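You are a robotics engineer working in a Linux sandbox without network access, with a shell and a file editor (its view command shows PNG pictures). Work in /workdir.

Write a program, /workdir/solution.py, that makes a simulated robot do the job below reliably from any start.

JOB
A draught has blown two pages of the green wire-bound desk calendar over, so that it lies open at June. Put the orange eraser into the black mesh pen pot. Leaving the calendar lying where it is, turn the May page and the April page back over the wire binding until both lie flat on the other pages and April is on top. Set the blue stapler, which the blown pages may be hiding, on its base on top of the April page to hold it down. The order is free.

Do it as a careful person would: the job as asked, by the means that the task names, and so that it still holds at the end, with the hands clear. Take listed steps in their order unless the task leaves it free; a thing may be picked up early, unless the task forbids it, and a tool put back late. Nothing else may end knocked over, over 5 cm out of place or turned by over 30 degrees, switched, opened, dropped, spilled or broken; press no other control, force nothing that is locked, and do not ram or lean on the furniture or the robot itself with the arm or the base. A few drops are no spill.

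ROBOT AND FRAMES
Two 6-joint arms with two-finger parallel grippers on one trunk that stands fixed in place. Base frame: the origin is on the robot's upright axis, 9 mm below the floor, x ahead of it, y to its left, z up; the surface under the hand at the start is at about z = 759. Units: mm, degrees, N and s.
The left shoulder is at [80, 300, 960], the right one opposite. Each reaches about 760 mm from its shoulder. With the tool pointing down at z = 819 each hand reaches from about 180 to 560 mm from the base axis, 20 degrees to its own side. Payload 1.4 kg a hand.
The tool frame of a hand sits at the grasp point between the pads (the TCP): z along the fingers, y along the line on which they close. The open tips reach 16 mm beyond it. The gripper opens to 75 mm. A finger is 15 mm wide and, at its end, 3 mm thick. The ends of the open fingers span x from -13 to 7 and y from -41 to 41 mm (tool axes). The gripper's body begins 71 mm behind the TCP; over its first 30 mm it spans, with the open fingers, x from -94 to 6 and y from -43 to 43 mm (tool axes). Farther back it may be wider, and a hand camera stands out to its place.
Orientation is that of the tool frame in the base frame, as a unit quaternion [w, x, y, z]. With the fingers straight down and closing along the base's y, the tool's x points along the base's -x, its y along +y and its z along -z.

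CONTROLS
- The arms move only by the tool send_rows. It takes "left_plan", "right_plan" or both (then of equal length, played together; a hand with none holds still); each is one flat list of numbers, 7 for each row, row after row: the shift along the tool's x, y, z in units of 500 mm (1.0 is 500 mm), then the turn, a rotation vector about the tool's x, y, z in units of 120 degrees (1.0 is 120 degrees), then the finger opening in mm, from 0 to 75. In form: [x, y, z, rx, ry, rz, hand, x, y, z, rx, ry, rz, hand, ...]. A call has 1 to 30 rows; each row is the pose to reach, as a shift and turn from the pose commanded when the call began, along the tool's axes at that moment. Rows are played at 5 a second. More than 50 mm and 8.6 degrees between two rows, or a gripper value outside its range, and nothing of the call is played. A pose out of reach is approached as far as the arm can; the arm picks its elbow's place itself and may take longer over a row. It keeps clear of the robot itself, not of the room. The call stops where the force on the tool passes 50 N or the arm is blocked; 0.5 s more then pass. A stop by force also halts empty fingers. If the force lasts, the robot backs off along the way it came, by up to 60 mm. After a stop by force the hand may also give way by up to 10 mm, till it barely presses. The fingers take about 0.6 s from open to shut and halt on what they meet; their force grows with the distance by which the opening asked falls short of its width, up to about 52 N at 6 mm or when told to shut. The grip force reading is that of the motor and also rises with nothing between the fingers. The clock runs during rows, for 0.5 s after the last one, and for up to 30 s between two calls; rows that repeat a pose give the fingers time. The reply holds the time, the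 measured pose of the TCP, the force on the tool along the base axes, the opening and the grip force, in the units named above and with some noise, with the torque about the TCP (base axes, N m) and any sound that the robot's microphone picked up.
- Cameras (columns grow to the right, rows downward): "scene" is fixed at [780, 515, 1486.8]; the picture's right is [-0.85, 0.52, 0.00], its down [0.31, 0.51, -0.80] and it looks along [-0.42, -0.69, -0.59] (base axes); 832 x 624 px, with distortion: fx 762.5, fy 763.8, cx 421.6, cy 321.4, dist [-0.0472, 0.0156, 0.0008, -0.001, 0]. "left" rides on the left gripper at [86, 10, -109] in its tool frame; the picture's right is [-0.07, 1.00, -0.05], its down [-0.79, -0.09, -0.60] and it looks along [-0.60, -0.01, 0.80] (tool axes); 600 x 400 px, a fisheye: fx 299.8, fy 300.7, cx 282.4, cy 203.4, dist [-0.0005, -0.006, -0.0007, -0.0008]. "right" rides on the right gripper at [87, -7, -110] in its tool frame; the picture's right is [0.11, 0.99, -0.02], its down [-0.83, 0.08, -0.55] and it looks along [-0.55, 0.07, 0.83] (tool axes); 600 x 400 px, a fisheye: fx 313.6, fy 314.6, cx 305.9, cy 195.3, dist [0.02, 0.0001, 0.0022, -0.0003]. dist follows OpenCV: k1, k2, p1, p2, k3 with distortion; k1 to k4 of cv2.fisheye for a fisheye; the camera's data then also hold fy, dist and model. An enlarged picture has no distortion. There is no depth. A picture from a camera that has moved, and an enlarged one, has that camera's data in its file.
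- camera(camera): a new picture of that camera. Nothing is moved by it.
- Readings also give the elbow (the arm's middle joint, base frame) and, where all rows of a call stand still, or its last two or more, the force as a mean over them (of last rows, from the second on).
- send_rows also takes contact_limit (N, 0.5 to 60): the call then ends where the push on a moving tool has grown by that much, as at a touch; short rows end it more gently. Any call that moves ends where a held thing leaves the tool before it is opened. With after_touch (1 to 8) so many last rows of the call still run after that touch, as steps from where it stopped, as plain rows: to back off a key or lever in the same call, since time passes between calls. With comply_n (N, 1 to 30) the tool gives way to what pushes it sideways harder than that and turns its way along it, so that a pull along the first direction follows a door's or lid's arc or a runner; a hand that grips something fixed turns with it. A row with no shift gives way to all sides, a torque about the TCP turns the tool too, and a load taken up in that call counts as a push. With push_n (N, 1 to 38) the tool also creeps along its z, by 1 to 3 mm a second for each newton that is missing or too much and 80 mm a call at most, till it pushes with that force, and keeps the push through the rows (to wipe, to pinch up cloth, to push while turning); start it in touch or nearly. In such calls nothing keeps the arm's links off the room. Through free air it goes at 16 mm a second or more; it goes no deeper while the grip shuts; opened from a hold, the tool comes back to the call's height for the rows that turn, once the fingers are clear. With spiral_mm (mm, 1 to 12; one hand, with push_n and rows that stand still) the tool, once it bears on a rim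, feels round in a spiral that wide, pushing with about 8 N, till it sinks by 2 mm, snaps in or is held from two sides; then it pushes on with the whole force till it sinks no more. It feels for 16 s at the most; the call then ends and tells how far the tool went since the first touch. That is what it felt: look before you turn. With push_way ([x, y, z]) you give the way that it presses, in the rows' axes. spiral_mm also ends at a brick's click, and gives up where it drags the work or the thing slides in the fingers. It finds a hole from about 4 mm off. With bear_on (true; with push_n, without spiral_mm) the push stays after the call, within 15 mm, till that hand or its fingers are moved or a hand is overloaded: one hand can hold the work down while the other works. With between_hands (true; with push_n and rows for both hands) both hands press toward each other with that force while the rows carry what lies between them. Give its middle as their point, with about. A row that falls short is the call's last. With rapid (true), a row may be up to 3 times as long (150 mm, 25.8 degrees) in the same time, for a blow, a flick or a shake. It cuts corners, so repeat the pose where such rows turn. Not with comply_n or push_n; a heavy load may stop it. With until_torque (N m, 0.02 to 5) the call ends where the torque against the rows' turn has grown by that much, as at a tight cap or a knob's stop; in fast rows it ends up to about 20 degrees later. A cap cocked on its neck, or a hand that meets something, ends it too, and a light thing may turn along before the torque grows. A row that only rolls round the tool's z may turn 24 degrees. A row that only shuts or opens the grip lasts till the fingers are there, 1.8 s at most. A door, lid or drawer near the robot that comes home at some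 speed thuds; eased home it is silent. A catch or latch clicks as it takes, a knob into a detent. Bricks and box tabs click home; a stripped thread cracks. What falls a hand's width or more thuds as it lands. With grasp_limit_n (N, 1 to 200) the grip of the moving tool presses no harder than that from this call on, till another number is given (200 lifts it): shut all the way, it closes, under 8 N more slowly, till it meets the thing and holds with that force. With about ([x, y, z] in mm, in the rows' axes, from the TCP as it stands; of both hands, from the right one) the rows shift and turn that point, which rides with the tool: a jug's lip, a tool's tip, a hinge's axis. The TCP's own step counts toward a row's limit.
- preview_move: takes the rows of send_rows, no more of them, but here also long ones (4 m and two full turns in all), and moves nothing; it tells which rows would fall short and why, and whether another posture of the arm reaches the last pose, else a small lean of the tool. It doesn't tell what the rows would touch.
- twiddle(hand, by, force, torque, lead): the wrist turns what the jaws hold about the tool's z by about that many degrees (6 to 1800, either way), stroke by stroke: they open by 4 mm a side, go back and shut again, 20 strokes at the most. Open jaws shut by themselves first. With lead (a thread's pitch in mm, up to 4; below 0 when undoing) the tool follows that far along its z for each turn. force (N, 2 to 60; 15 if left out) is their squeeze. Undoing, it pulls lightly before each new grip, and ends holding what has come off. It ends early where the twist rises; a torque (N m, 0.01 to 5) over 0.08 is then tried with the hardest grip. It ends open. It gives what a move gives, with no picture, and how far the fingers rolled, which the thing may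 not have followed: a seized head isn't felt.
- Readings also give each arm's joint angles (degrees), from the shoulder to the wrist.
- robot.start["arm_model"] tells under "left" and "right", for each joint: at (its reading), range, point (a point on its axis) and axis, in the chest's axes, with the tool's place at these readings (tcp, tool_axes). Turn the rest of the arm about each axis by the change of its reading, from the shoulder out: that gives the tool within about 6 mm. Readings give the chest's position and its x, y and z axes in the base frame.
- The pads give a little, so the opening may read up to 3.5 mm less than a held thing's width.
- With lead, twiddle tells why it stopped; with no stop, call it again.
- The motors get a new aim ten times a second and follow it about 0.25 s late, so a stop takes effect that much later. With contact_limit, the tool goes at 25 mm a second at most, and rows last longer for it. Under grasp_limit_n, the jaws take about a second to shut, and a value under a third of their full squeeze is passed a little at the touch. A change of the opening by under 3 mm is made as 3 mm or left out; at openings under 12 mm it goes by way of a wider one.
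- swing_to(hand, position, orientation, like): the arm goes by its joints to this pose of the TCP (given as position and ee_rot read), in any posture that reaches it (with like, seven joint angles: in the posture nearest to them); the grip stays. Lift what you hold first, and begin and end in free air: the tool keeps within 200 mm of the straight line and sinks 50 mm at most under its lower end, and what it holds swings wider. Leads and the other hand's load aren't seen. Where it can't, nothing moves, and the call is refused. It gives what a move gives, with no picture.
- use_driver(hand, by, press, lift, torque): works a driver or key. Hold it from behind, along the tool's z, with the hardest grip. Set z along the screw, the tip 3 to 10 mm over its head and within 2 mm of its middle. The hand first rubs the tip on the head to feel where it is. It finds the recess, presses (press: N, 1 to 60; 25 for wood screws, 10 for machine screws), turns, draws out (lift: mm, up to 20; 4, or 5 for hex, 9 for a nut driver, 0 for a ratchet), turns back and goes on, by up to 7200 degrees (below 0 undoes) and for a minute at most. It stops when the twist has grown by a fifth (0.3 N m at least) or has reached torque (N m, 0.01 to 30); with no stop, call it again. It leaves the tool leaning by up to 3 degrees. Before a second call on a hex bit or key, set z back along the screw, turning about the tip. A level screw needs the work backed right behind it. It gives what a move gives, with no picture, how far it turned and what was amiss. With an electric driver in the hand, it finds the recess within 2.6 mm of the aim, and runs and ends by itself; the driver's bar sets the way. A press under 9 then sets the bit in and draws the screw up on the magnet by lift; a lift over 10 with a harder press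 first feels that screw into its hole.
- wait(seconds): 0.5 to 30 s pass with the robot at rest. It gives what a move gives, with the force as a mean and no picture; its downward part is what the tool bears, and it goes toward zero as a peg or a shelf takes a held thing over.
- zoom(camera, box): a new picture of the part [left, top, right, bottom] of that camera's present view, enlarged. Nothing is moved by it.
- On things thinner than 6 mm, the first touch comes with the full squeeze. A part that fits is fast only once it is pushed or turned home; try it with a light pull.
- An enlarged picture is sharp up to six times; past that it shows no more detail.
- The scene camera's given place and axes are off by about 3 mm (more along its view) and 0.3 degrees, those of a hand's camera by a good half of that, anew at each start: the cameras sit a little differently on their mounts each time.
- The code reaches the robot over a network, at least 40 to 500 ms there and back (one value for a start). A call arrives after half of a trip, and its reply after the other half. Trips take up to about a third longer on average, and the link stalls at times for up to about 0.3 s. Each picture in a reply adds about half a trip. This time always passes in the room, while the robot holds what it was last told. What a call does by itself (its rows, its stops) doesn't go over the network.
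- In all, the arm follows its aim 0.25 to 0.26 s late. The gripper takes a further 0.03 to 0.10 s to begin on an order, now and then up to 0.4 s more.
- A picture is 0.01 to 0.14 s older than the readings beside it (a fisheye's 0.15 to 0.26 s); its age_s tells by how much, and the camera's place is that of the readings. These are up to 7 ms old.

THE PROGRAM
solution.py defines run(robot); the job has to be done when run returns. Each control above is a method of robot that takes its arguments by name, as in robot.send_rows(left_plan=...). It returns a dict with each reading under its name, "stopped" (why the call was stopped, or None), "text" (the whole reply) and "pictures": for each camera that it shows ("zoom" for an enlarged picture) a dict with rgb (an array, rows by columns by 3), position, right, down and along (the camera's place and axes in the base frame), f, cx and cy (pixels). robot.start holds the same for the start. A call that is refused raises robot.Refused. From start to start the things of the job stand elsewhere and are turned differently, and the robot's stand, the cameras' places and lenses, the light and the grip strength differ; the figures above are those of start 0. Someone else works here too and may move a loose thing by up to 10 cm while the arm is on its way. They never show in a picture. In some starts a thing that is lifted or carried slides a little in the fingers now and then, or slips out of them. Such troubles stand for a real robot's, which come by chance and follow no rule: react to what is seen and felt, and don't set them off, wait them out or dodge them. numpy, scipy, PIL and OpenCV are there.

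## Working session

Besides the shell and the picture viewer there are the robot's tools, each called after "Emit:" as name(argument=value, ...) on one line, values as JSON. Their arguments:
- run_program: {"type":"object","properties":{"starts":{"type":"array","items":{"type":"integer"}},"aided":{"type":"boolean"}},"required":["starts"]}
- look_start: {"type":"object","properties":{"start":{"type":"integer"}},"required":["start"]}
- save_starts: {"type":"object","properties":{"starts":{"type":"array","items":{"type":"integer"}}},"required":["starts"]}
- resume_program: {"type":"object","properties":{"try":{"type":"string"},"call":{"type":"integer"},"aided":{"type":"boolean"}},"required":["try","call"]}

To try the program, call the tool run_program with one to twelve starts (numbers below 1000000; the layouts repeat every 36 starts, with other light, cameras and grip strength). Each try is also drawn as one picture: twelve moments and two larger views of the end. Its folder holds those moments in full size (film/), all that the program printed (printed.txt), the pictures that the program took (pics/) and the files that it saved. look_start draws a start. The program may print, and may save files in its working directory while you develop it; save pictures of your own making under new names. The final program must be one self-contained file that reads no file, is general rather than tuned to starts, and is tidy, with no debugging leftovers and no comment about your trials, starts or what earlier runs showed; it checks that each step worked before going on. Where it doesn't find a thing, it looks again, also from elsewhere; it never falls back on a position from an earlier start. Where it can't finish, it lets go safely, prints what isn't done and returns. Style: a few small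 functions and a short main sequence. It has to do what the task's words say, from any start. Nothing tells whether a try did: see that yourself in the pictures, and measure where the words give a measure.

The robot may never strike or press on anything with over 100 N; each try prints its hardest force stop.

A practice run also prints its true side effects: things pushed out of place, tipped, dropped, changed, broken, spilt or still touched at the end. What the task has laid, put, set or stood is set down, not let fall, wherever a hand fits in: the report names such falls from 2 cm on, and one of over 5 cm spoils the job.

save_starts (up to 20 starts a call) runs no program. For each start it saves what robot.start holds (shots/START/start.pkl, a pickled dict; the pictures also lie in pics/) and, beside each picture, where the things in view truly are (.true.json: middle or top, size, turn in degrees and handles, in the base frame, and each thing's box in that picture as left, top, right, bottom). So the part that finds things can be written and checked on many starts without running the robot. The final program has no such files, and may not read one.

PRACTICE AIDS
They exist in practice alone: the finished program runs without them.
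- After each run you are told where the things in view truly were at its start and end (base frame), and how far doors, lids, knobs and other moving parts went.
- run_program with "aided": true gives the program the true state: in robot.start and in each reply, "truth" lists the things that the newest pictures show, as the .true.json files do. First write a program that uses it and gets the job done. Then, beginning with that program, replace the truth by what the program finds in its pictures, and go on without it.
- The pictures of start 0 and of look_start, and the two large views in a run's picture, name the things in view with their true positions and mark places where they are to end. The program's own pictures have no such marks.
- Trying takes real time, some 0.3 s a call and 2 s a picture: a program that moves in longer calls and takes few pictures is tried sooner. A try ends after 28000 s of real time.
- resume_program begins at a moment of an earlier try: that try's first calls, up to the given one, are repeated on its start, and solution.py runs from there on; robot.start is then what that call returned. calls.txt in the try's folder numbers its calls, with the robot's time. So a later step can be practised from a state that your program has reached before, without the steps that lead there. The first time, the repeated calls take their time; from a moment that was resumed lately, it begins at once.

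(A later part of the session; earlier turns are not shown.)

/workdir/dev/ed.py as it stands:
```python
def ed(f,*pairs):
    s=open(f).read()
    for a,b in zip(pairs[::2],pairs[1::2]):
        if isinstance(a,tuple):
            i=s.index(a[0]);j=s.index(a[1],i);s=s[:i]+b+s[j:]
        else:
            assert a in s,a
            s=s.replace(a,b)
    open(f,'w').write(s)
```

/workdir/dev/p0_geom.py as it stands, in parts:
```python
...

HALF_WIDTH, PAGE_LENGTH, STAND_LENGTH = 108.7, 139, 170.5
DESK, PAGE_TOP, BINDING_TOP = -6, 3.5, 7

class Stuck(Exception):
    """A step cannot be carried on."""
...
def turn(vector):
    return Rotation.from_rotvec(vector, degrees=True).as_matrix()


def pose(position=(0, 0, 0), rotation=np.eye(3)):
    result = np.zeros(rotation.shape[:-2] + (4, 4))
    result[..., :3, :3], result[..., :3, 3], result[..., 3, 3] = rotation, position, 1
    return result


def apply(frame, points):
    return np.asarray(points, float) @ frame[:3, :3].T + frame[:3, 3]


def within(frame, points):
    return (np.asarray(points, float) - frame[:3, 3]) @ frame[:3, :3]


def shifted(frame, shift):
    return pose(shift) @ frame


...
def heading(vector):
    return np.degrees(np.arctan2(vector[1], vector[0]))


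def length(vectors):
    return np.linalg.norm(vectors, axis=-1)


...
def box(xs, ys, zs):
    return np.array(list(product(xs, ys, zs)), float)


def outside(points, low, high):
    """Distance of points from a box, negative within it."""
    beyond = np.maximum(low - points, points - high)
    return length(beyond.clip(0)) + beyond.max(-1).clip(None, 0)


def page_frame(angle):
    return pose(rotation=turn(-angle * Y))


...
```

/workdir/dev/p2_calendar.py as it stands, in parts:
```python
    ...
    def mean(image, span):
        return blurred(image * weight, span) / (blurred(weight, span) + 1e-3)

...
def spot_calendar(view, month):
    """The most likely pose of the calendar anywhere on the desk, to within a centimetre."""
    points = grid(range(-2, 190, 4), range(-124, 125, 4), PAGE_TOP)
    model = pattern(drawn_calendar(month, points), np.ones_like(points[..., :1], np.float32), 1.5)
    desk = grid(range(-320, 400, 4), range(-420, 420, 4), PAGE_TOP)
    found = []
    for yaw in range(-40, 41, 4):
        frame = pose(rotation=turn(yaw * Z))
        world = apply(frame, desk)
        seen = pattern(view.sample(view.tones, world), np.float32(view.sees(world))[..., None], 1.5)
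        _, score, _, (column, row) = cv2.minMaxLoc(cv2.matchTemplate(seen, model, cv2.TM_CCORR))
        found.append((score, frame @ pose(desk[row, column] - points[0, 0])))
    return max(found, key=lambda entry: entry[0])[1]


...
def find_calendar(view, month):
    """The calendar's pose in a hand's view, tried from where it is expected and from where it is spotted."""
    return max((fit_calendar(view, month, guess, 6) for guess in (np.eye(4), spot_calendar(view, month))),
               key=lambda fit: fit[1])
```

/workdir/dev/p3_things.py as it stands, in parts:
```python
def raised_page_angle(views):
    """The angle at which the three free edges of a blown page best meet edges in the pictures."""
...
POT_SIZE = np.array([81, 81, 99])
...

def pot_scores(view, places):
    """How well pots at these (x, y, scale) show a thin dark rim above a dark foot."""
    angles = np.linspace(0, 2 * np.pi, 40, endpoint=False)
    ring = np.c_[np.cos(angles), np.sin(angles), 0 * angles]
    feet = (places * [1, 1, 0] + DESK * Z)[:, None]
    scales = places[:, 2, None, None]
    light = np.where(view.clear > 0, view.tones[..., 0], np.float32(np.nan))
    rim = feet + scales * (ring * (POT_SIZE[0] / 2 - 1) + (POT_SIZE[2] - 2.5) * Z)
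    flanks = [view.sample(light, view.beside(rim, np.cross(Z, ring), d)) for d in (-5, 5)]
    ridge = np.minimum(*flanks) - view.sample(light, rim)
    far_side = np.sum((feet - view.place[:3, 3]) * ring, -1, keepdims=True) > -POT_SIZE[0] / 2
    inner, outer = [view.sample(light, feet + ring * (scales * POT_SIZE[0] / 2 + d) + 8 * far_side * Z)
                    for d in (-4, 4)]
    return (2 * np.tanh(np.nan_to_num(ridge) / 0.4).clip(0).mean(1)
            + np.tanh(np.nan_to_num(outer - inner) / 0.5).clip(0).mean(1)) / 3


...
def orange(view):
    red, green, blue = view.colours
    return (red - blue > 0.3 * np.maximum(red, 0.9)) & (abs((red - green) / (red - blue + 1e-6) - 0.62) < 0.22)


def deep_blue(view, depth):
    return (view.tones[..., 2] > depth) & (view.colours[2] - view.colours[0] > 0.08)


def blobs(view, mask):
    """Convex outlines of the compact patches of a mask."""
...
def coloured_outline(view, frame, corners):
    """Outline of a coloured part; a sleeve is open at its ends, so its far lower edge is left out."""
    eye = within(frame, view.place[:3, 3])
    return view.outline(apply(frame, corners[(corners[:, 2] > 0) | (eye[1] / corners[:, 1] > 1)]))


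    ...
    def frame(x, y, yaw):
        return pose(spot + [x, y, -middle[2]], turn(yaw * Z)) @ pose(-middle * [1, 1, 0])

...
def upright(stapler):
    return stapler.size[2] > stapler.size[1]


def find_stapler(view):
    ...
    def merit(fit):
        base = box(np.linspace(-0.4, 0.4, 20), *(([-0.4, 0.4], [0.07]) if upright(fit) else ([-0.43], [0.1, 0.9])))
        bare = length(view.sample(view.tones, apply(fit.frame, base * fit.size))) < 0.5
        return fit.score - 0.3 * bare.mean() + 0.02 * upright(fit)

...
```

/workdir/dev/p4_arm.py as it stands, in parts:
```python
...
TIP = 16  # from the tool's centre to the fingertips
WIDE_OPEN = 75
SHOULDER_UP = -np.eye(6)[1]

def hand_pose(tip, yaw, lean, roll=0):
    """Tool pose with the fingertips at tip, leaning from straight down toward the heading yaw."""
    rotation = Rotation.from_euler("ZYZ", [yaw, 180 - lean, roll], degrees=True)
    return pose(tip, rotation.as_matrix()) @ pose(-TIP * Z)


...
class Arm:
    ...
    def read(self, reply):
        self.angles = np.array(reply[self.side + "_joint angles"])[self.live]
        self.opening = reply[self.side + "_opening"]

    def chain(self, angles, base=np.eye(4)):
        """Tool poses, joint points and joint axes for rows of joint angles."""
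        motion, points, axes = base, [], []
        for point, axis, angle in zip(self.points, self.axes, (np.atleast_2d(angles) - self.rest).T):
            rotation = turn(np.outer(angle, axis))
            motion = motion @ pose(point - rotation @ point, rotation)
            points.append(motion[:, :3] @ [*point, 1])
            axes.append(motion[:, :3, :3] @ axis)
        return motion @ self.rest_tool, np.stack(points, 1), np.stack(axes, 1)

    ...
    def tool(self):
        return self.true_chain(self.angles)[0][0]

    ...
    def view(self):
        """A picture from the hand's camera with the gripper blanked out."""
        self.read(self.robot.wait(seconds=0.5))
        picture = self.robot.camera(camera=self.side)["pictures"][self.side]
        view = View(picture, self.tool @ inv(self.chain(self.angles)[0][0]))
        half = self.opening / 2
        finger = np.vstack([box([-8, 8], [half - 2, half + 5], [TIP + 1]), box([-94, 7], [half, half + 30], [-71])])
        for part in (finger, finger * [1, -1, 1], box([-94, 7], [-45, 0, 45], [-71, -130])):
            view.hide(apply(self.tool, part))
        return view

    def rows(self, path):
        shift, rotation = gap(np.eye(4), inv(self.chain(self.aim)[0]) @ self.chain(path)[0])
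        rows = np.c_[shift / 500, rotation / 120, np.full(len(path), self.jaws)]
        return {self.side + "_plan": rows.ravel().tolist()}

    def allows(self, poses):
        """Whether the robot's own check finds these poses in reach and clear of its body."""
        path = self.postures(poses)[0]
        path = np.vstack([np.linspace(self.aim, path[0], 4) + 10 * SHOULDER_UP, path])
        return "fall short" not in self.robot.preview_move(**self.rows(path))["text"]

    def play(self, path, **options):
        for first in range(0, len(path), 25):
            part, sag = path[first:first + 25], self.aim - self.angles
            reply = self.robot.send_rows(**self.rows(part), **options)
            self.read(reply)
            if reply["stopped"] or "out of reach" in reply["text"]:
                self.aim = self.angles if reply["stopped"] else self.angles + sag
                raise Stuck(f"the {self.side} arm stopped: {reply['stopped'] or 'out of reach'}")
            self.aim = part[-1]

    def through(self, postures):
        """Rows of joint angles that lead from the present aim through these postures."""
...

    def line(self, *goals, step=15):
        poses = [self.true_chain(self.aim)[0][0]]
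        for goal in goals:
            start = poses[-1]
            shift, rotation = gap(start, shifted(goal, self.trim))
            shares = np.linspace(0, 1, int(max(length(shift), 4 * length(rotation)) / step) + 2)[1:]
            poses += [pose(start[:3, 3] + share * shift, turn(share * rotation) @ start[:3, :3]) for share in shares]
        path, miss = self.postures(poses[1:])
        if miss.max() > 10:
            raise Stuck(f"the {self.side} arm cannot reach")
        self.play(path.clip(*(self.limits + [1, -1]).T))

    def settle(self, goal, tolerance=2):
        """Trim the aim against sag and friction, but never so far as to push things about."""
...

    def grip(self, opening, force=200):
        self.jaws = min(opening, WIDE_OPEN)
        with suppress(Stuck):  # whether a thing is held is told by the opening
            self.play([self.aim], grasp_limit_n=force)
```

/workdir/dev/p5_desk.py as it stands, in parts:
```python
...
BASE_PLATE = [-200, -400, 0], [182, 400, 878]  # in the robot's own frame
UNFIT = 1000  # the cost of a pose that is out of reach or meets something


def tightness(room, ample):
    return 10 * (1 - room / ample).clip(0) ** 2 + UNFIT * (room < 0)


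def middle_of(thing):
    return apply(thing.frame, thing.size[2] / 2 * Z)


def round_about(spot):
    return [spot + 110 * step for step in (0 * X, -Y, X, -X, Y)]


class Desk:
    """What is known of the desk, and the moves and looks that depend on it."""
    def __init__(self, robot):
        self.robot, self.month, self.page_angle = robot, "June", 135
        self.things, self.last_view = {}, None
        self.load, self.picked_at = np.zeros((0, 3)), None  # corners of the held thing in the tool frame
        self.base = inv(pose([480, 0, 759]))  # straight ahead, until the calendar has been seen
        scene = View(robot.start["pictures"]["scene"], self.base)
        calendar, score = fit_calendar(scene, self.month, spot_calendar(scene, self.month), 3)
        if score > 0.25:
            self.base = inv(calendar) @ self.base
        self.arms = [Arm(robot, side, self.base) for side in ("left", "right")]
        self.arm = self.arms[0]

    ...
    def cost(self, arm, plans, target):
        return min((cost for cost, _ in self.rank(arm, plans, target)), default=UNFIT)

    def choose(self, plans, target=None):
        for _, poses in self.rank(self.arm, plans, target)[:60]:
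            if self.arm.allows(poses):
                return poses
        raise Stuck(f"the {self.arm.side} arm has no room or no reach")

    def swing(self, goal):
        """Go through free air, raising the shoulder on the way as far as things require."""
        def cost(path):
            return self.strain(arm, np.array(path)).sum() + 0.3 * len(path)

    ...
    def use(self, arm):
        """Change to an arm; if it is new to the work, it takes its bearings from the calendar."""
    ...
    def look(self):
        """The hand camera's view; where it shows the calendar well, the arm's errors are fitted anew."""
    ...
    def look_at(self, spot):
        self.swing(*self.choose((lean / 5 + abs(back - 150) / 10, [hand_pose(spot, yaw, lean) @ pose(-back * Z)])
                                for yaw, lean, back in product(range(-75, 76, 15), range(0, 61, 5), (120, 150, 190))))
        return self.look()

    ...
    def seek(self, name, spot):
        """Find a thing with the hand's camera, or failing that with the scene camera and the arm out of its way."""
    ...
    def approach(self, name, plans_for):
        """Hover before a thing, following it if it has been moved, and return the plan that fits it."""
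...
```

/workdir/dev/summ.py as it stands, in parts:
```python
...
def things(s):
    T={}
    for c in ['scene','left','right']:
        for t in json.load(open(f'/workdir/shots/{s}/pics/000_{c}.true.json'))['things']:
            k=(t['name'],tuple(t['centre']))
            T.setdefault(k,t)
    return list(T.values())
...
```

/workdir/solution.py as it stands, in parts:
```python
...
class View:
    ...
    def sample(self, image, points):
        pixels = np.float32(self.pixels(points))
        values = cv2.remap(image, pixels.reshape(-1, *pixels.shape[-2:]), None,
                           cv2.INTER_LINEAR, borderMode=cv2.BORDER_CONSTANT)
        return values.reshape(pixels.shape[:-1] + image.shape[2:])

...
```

```bash
cd /workdir/dev && cat > p6_steps.py <<'E'
# ---------------------------------------------------------------- plans: (cost, tool poses) to choose from

def eraser_plans(eraser):
    """Take it across its width. Fingers that come at a skew swivel it into line as they shut."""
    leans = 0, 10, 20, 25, 30, 35, 40, 45, 48
    for flip, skew, lean, x in product((0, 180), range(-50, 51, 10), leans, (-20, -8, 0, 10)):
        if abs(x) < 24 - skew ** 2 / 125:
            grasp = eraser.frame @ yawed(flip) @ hand_pose([x, 0, 0.5 + lean / 9], skew, lean)
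            away = 40 * Z - 45 * grasp[:3, 2]
            yield (skew ** 2 / 200 + abs(lean - 42) / 5 + abs(x - (-8 if lean > 25 else 10)) / 3,
                   [shifted(grasp, share * away) for share in (1, 0.6, 0.3, 0)])


def pot_plans(pot, load):
    """Dip fingertips and load into the pot, the deeper the slimmer they are, with room before the load's nose."""
    bundle = np.vstack([load, [[-8, 0, TIP], [-27, 0, -6], [7, 0, TIP], [7, 0, -12]]])
    for yaw, lean in product(range(-60, 61, 15), range(0, 51, 5)):
        low, high = np.sort(apply(hand_pose(0, 0, lean), bundle), 0)[[0, -1]]
        spare = pot.size[0] - 6 - (high - low)[0]
        x = pot.size[0] / 2 - 3 - max(spare / 2, 13) - high[0]
        rim = pot.frame @ pose(pot.size[2] * Z) @ yawed(yaw)
        yield (40 - spare + abs(yaw) / 10 + (lean / 15) ** 2,
               [rim @ hand_pose([x, 0, z], 0, lean) for z in (65, 8 - low[2], -np.clip(spare - 6, 3, 20))])


def page_plans(arm, angle):
    """Slip the shut fingers lengthwise under a corner of the blown pages and lift them past the upright."""
    page = page_frame(angle)
    arc = [apply(page_frame(step), [radius, 92 * arm.sign, 0])
           for step, radius in np.linspace([angle - 8, 121], [70, 112], 7)]
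    for yaw, lean, roll in product((0, 15, 30, 45), (24, 30, 36, 42, 50, 58), (65, 90)):
        hand = hand_pose(0, -arm.sign * yaw, lean, arm.sign * roll)
        outward, _, downward = hand[:3, 2] @ page[:3, :3]
        depth = (17 * downward + 14 * np.hypot(outward, downward)) / -outward
        tip = apply(page, [PAGE_LENGTH - 17, 98 * arm.sign, depth])
        under = shifted(hand, tip.clip([-np.inf, -np.inf, DESK + 3]))
        before = under @ pose(-45 * Z)
        yield (depth + abs(yaw - 30) / 8,
               [shifted(before, 50 * Z), before, under, *(shifted(hand, point) for point in arc)])


def stapler_plans(stapler):
    """Take it astride its middle and set it down well within the April page.

    One that lies on its side is tilted up onto an edge of its base, from where it settles.
    """
    _, width, height = stapler.size
    righting = np.eye(4) if upright(stapler) else pose([0, height / 2, 4], turn(68 * X)) @ pose(width / 2 * Y)
    yaws = [yaw for yaw in range(0, 360, 10) if turn(yaw * Z)[:, 0] @ stapler.frame[:3, 0] > -0.5
            and (abs(yaw % 180 - 90) <= 30 or not upright(stapler))]
    for flip, lean, yaw, x, y in product((0, 180), (0, 10, 20, 28, 35, 42, 48), yaws, (50, 72), (-20, 0, 20)):
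        hold = yawed(flip) @ hand_pose([-15 * (lean > 40), 0, 0.38 * height + TIP], 0, lean) @ pose(TIP * Z)
        x = max(x, 14 + abs(turn(yaw * Z)[0]) @ stapler.size / 2)
        grasp, place = stapler.frame @ hold, pose([x, y, PAGE_TOP]) @ yawed(yaw) @ righting @ hold
        yield ((abs(yaw % 180 - 90) + abs(x - 72) + abs(y) + abs(lean - 20)) / 10,
               [grasp @ pose(-115 * Z), grasp, shifted(place, [12, 0, 40]), place, place @ pose(-70 * Z)])


# ---------------------------------------------------------------- checks

def require(condition, trouble):
    if not condition:
        raise Stuck(trouble)


def eraser_in_pot(view, pot):
    inside = box(range(-30, 31, 2), range(-30, 31, 2), (12, 25, 40))
    inside = apply(pot.frame, inside[length(inside[:, :2]) < 31])
    return view.sample(np.float32(orange(view)), inside).mean() > 0.02


def pot_stands_at(view, pot):
    places = box(range(-10, 11, 2), range(-10, 11, 2), [-0.04, -0.02, 0, 0.02, 0.04])
    return pot_scores(view, places + [*pot.frame[:2, 3], pot.size[0] / POT_SIZE[0]]).max() > 0.35


def shows_april(view):
    (calendar, april), (_, june) = find_calendar(view, "April"), find_calendar(view, "June")
    return april > max(0.5, june + 0.06) and length(calendar[:2, 2]) < 0.1


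def between_fingers(view, stapler):
    expected = coloured_outline(view, stapler.frame, stapler.coloured)
    return any(cv2.intersectConvexConvex(expected, blob)[0] > 0.5 * max(map(cv2.contourArea, (expected, blob)))
               for depth in (0.3, 0.55) for blob in blobs(view, deep_blue(view, depth)))


def stands_on_page(stapler):
    overhang = outside(corners_of(stapler)[:, :2], [4, -HALF_WIDTH], [PAGE_LENGTH, HALF_WIDTH])
    return upright(stapler) and overhang.max() < 3


# ---------------------------------------------------------------- the steps

def use_ablest_arm(desk, *jobs):
    """Change to the arm best placed for jobs (plans, target); the first job counts most."""
    desk.use(min(desk.arms, key=lambda arm: 10 * (arm is not desk.arm) + sum(
        min(desk.cost(arm, *job), UNFIT / (1 + index)) for index, job in enumerate(jobs))))


def pick(desk, name, grasp, force):
    arm, thing = desk.arm, desk.things[name]
    desk.picked_at = grasp
    for _ in range(2):  # a thing that swivels between the fingers may cut the first grip short
        arm.grip(0, force)
    require(abs(arm.opening + 2 - thing.size[1]) < 7, f"the fingers missed the {name}")
    desk.load = within(arm.tool, corners_of(desk.things.pop(name)))


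def release(desk, way_out, margin):
    """Open the fingers by a margin and draw them back."""
    desk.arm.grip(desk.arm.opening + margin)
    desk.load, desk.picked_at = NO_LOAD, None
    desk.arm.line(way_out)


def measure_pages(desk):
    desk.page_angle = raised_page_angle([desk.last_view, desk.look_at(np.array([-60, 90 * desk.arm.sign, 40]))])


def take_eraser(desk):
    arm = desk.arm
    arm.grip(56)
    hover, _, near, grasp = desk.approach("eraser", eraser_plans)
    arm.line(near)
    arm.line(shifted(grasp, 3 * Z), step=8)
    arm.settle(shifted(grasp, 3 * Z))
    arm.trim[2] = min(arm.trim[2], -2)
    arm.line(shifted(grasp, -5 * Z), step=4)  # rest the fingertips lightly beside it
    eraser = desk.things["eraser"]
    pick(desk, "eraser", grasp, 25)
    swivel = (heading(grasp[:3, 1]) - heading(eraser.frame[:3, 1]) + 90) % 180 - 90
    pads = pose(apply(grasp, 12 * Z))
    desk.load = apply(inv(grasp) @ pads @ yawed(swivel) @ inv(pads), corners_of(eraser))
    arm.line(hover)
    require(arm.holds, "the eraser slipped from the fingers")


def lower_into_pot(desk):
    arm = desk.arm
    above, brink, dip = desk.approach("pot", lambda pot: pot_plans(pot, desk.load))
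    arm.line(brink)
    arm.settle(brink)
    require(pot_stands_at(arm.view(), desk.things["pot"]), "the pot has been moved")
    require(arm.holds, "the eraser slipped from the fingers")
    arm.line(dip, step=8)
    release(desk, above, 11)


def stow_eraser(desk):
    desk.use(desk.arms[1])
    measure_pages(desk)
    pot = desk.seek("pot", -1.5 * HALF_WIDTH * Y)
    if eraser_in_pot(desk.last_view, pot):
        return
    eraser = desk.seek("eraser", PAGE_LENGTH / 2 * X)
    use_ablest_arm(desk, (list(eraser_plans(eraser)), "eraser"), (list(pot_plans(pot, NO_LOAD)), "pot"))
    take_eraser(desk)
    lower_into_pot(desk)
    pot = desk.seek("pot", middle_of(desk.things["pot"]))
    require(eraser_in_pot(desk.last_view, pot), "the eraser is not in the pot")


def lift_pages_over(desk):
    arm = desk.arm
    arm.grip(0)
    hover, before, under, *arc = desk.choose(page_plans(arm, desk.page_angle), "pages")
    desk.swing(hover)
    arm.line(before)
    arm.settle(before, 3)
    arm.line(under, *arc, step=11)
    arm.line(arc[-1] @ pose(-30 * Z))
    arm.grip(WIDE_OPEN)


def turn_pages(desk):
    desk.use(min(desk.arms, key=lambda arm: 40 * (arm is not desk.arm)
                 + desk.cost(arm, page_plans(arm, desk.page_angle), "pages")))
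    measure_pages(desk)
    lift_pages_over(desk)
    desk.month = "April"
    if not any(shows_april(desk.look_at(spot)) for spot in (70 * X, 30 * X, 100 * X)):
        desk.month = "June"
        raise Stuck("April does not lie flat on top")
    desk.page_angle = 0


def take_stapler(desk, grasp):
    arm, stapler = desk.arm, desk.things["stapler"]
    arm.line(grasp)
    arm.settle(grasp, 3)
    require(between_fingers(arm.view(), stapler), "the stapler has been moved")
    pick(desk, "stapler", grasp, FULL_GRIP if upright(stapler) else 14)  # held by base and cover, it must not staple


def stand_on_page(desk, grasp, place, way_out):
    arm = desk.arm
    lifted = shifted(grasp, (place[2, 3] + 20 - grasp[2, 3]) * Z)
    arm.line(lifted, step=10)
    arm.settle(lifted, 4)
    arm.line(shifted(place, 20 * Z), shifted(place, 8 * Z), step=12)
    arm.settle(shifted(place, 8 * Z), 3)
    require(arm.holds, "the stapler slipped from the fingers")
    arm.trim[2] -= 13  # let the page take the weight
    arm.line(place, step=4)
    release(desk, way_out, 40)


def set_stapler(desk):
    stapler = desk.seek("stapler", np.array([-0.7 * PAGE_LENGTH, 0, 30]))
    if stands_on_page(stapler):
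        return
    use_ablest_arm(desk, (list(stapler_plans(stapler)), "stapler"))
    desk.arm.grip(WIDE_OPEN)
    _, grasp, _, place, way_out = desk.approach("stapler", stapler_plans)
    stapler = desk.things["stapler"]
    take_stapler(desk, grasp)
    stand_on_page(desk, grasp, place, way_out)
    desk.things["stapler"] = stapler._replace(frame=place @ inv(grasp) @ stapler.frame)
    require(stands_on_page(desk.seek("stapler", place[:3, 3])), "the stapler does not stand on the April page")


def let_go(desk):
    """Put back what is still held, and lift the hand clear."""
    arm = desk.arm
    arm.pause()
    if desk.picked_at is not None and arm.holds:
        if length(arm.tool[:3, 3] - desk.picked_at[:3, 3]) > 15:
            arm.line(shifted(arm.tool, 50 * Z))
            desk.swing(shifted(desk.picked_at, 50 * Z))
            arm.line(desk.picked_at, step=8)
        release(desk, shifted(arm.tool, 10 * Z), 25)
    desk.load, desk.picked_at = NO_LOAD, None
    arm.play(arm.through([arm.aim + 10 * SHOULDER_UP]))


def attempt(desk, step, tries=5):
    """Run a step until it succeeds; returns what went wrong if it never does."""
    for _ in range(tries):
        try:
            return step(desk)
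        except (Stuck, desk.robot.Refused) as error:
            trouble = error
        with suppress(Stuck, desk.robot.Refused):
            let_go(desk)
    return trouble


def run(robot):
    desk = Desk(robot)
    steps = [(stow_eraser, "eraser into the pen pot"),
             (turn_pages, "pages turned back to April"),
             (set_stapler, "stapler set on the April page")]
    for index, (step, _) in enumerate(steps):
        trouble = attempt(desk, step)
        if trouble:
            print(f"Not done: {'; '.join(goal for _, goal in steps[index:])} ({trouble}).")
            break
    if attempt(desk, Desk.park):
        print("Not done: the hand is not drawn back.")
E
python3 - <<'E'
from ed import ed
ed('p0_geom.py','DESK, PAGE_TOP, BINDING_TOP = -6, 3.5, 7','DESK, PAGE_TOP = -6, 3.5  # heights',
'HALF_WIDTH, PAGE_LENGTH, STAND_LENGTH = 108.7, 139, 170.5','HALF_WIDTH, PAGE_LENGTH, STAND_LENGTH = 108.7, 139, 170.5  # of the calendar',
'def apply(frame, points):','''def yawed(angle):
    return pose(rotation=turn(angle * Z))


def apply(frame, points):''',
'''def page_frame(angle):
''','''def page_frame(angle):
    """Frame of a page that is turned open by this angle."""
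''')
ed('p2_calendar.py','pose(rotation=turn(yaw * Z))','yawed(yaw)')
ed('p3_things.py','def pot_scores(view, places):','''def middle_of(thing):
    return apply(thing.frame, thing.size[2] / 2 * Z)


def corners_of(thing):
    return apply(thing.frame, box([-0.5, 0.5], [-0.5, 0.5], [0, 1]) * thing.size)


def pot_scores(view, places):''',
'''        base = box(np.linspace(-0.4, 0.4, 20), *(([-0.4, 0.4], [0.07]) if upright(fit) else ([-0.43], [0.1, 0.9])))
        bare = length(view.sample(view.tones, apply(fit.frame, base * fit.size))) < 0.5
''','''        ys, zs = ([-0.4, 0.4], [0.07]) if upright(fit) else ([-0.43], [0.1, 0.9])
        base = apply(fit.frame, box(np.linspace(-0.4, 0.4, 20), ys, zs) * fit.size)
        bare = length(view.sample(view.tones, base)) < 0.5
''')
ed('p4_arm.py','WIDE_OPEN = 75\nSHOULDER_UP = -np.eye(6)[1]','WIDE_OPEN, FULL_GRIP = 75, 200\nSHOULDER_UP = -np.eye(6)[1]  # the change of joint angles that raises the whole arm',
'force=200','force=FULL_GRIP',
'''    def chain(self''','''    def pause(self):
        self.read(self.robot.wait(seconds=0.5))

    @property
    def holds(self):
        return self.opening > self.jaws + 6

    def chain(self''',
'''        self.read(self.robot.wait(seconds=0.5))
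        picture''','''        self.pause()
        picture''',
'''    def rows(self, path):
''','''    def rows(self, path):
        """A path of joint angles as the robot takes it."""
''',
'''    def play(self, path, **options):
''','''    def play(self, path, **options):
        """Follow a path of joint angles, keeping track of the commanded posture."""
''',
'''    def line(self, *goals, step=15):
''','''    def line(self, *goals, step=15):
        """Move the tool straight to each pose in turn."""
''')
ed('p5_desk.py',('def middle_of','def round_about'),'',
'np.zeros((0, 3)), None  # corners of the held thing in the tool frame','NO_LOAD, None  # corners of the held thing in the tool frame; its grasp',
'UNFIT = 1000','NO_LOAD = np.zeros((0, 3))\nUNFIT = 1000',
'''def tightness(room, ample):
''','''def tightness(room, ample):
    """Cost of having less than ample room."""
''',
'''    def choose(self, plans, target=None):
''','''    def choose(self, plans, target=None):
        """The poses of the cheapest plan that the robot allows."""
''',
('        self.swing(*self.choose((lean / 5','        return self.look()'),
'''        viewpoints = product(range(-75, 76, 15), range(0, 61, 5), (120, 150, 190))
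        self.swing(*self.choose((lean / 5 + abs(back - 150) / 10, [hand_pose(spot, yaw, lean) @ pose(-back * Z)])
                                for yaw, lean, back in viewpoints))
''')
E
sh build.sh final; awk 'length>120{print FILENAME": "FNR}' ../solution.py; python3 -m pyflakes ../solution.py 2>&1 | head; grep -n BINDING_TOP ../solution.py; python3 - <<'E'
import ast,builtins
t=ast.parse(open('/workdir/solution.py').read())
st={n.id for n in ast.walk(t) if isinstance(n,ast.Name) and not isinstance(n.ctx,ast.Load)}|{n.name for n in ast.walk(t) if isinstance(n,(ast.FunctionDef,ast.ClassDef,ast.ExceptHandler))}|{n.arg for n in ast.walk(t) if isinstance(n,ast.arg)}|{n.asname or n.name for n in ast.walk(t) if isinstance(n,ast.alias)}
ld={n.id for n in ast.walk(t) if isinstance(n,ast.Name) and isinstance(n.ctx,ast.Load)};at={n.attr for n in ast.walk(t) if isinstance(n,ast.Attribute)}
print('undefined',ld-st-set(dir(builtins)),'unused',st-ld-at)
E
sh build.sh
```

```text
1038 ../solution.py
python3.13: No module named pyflakes
undefined set() unused {'_', '__init__', 'run'}
1093 ../solution.py
```

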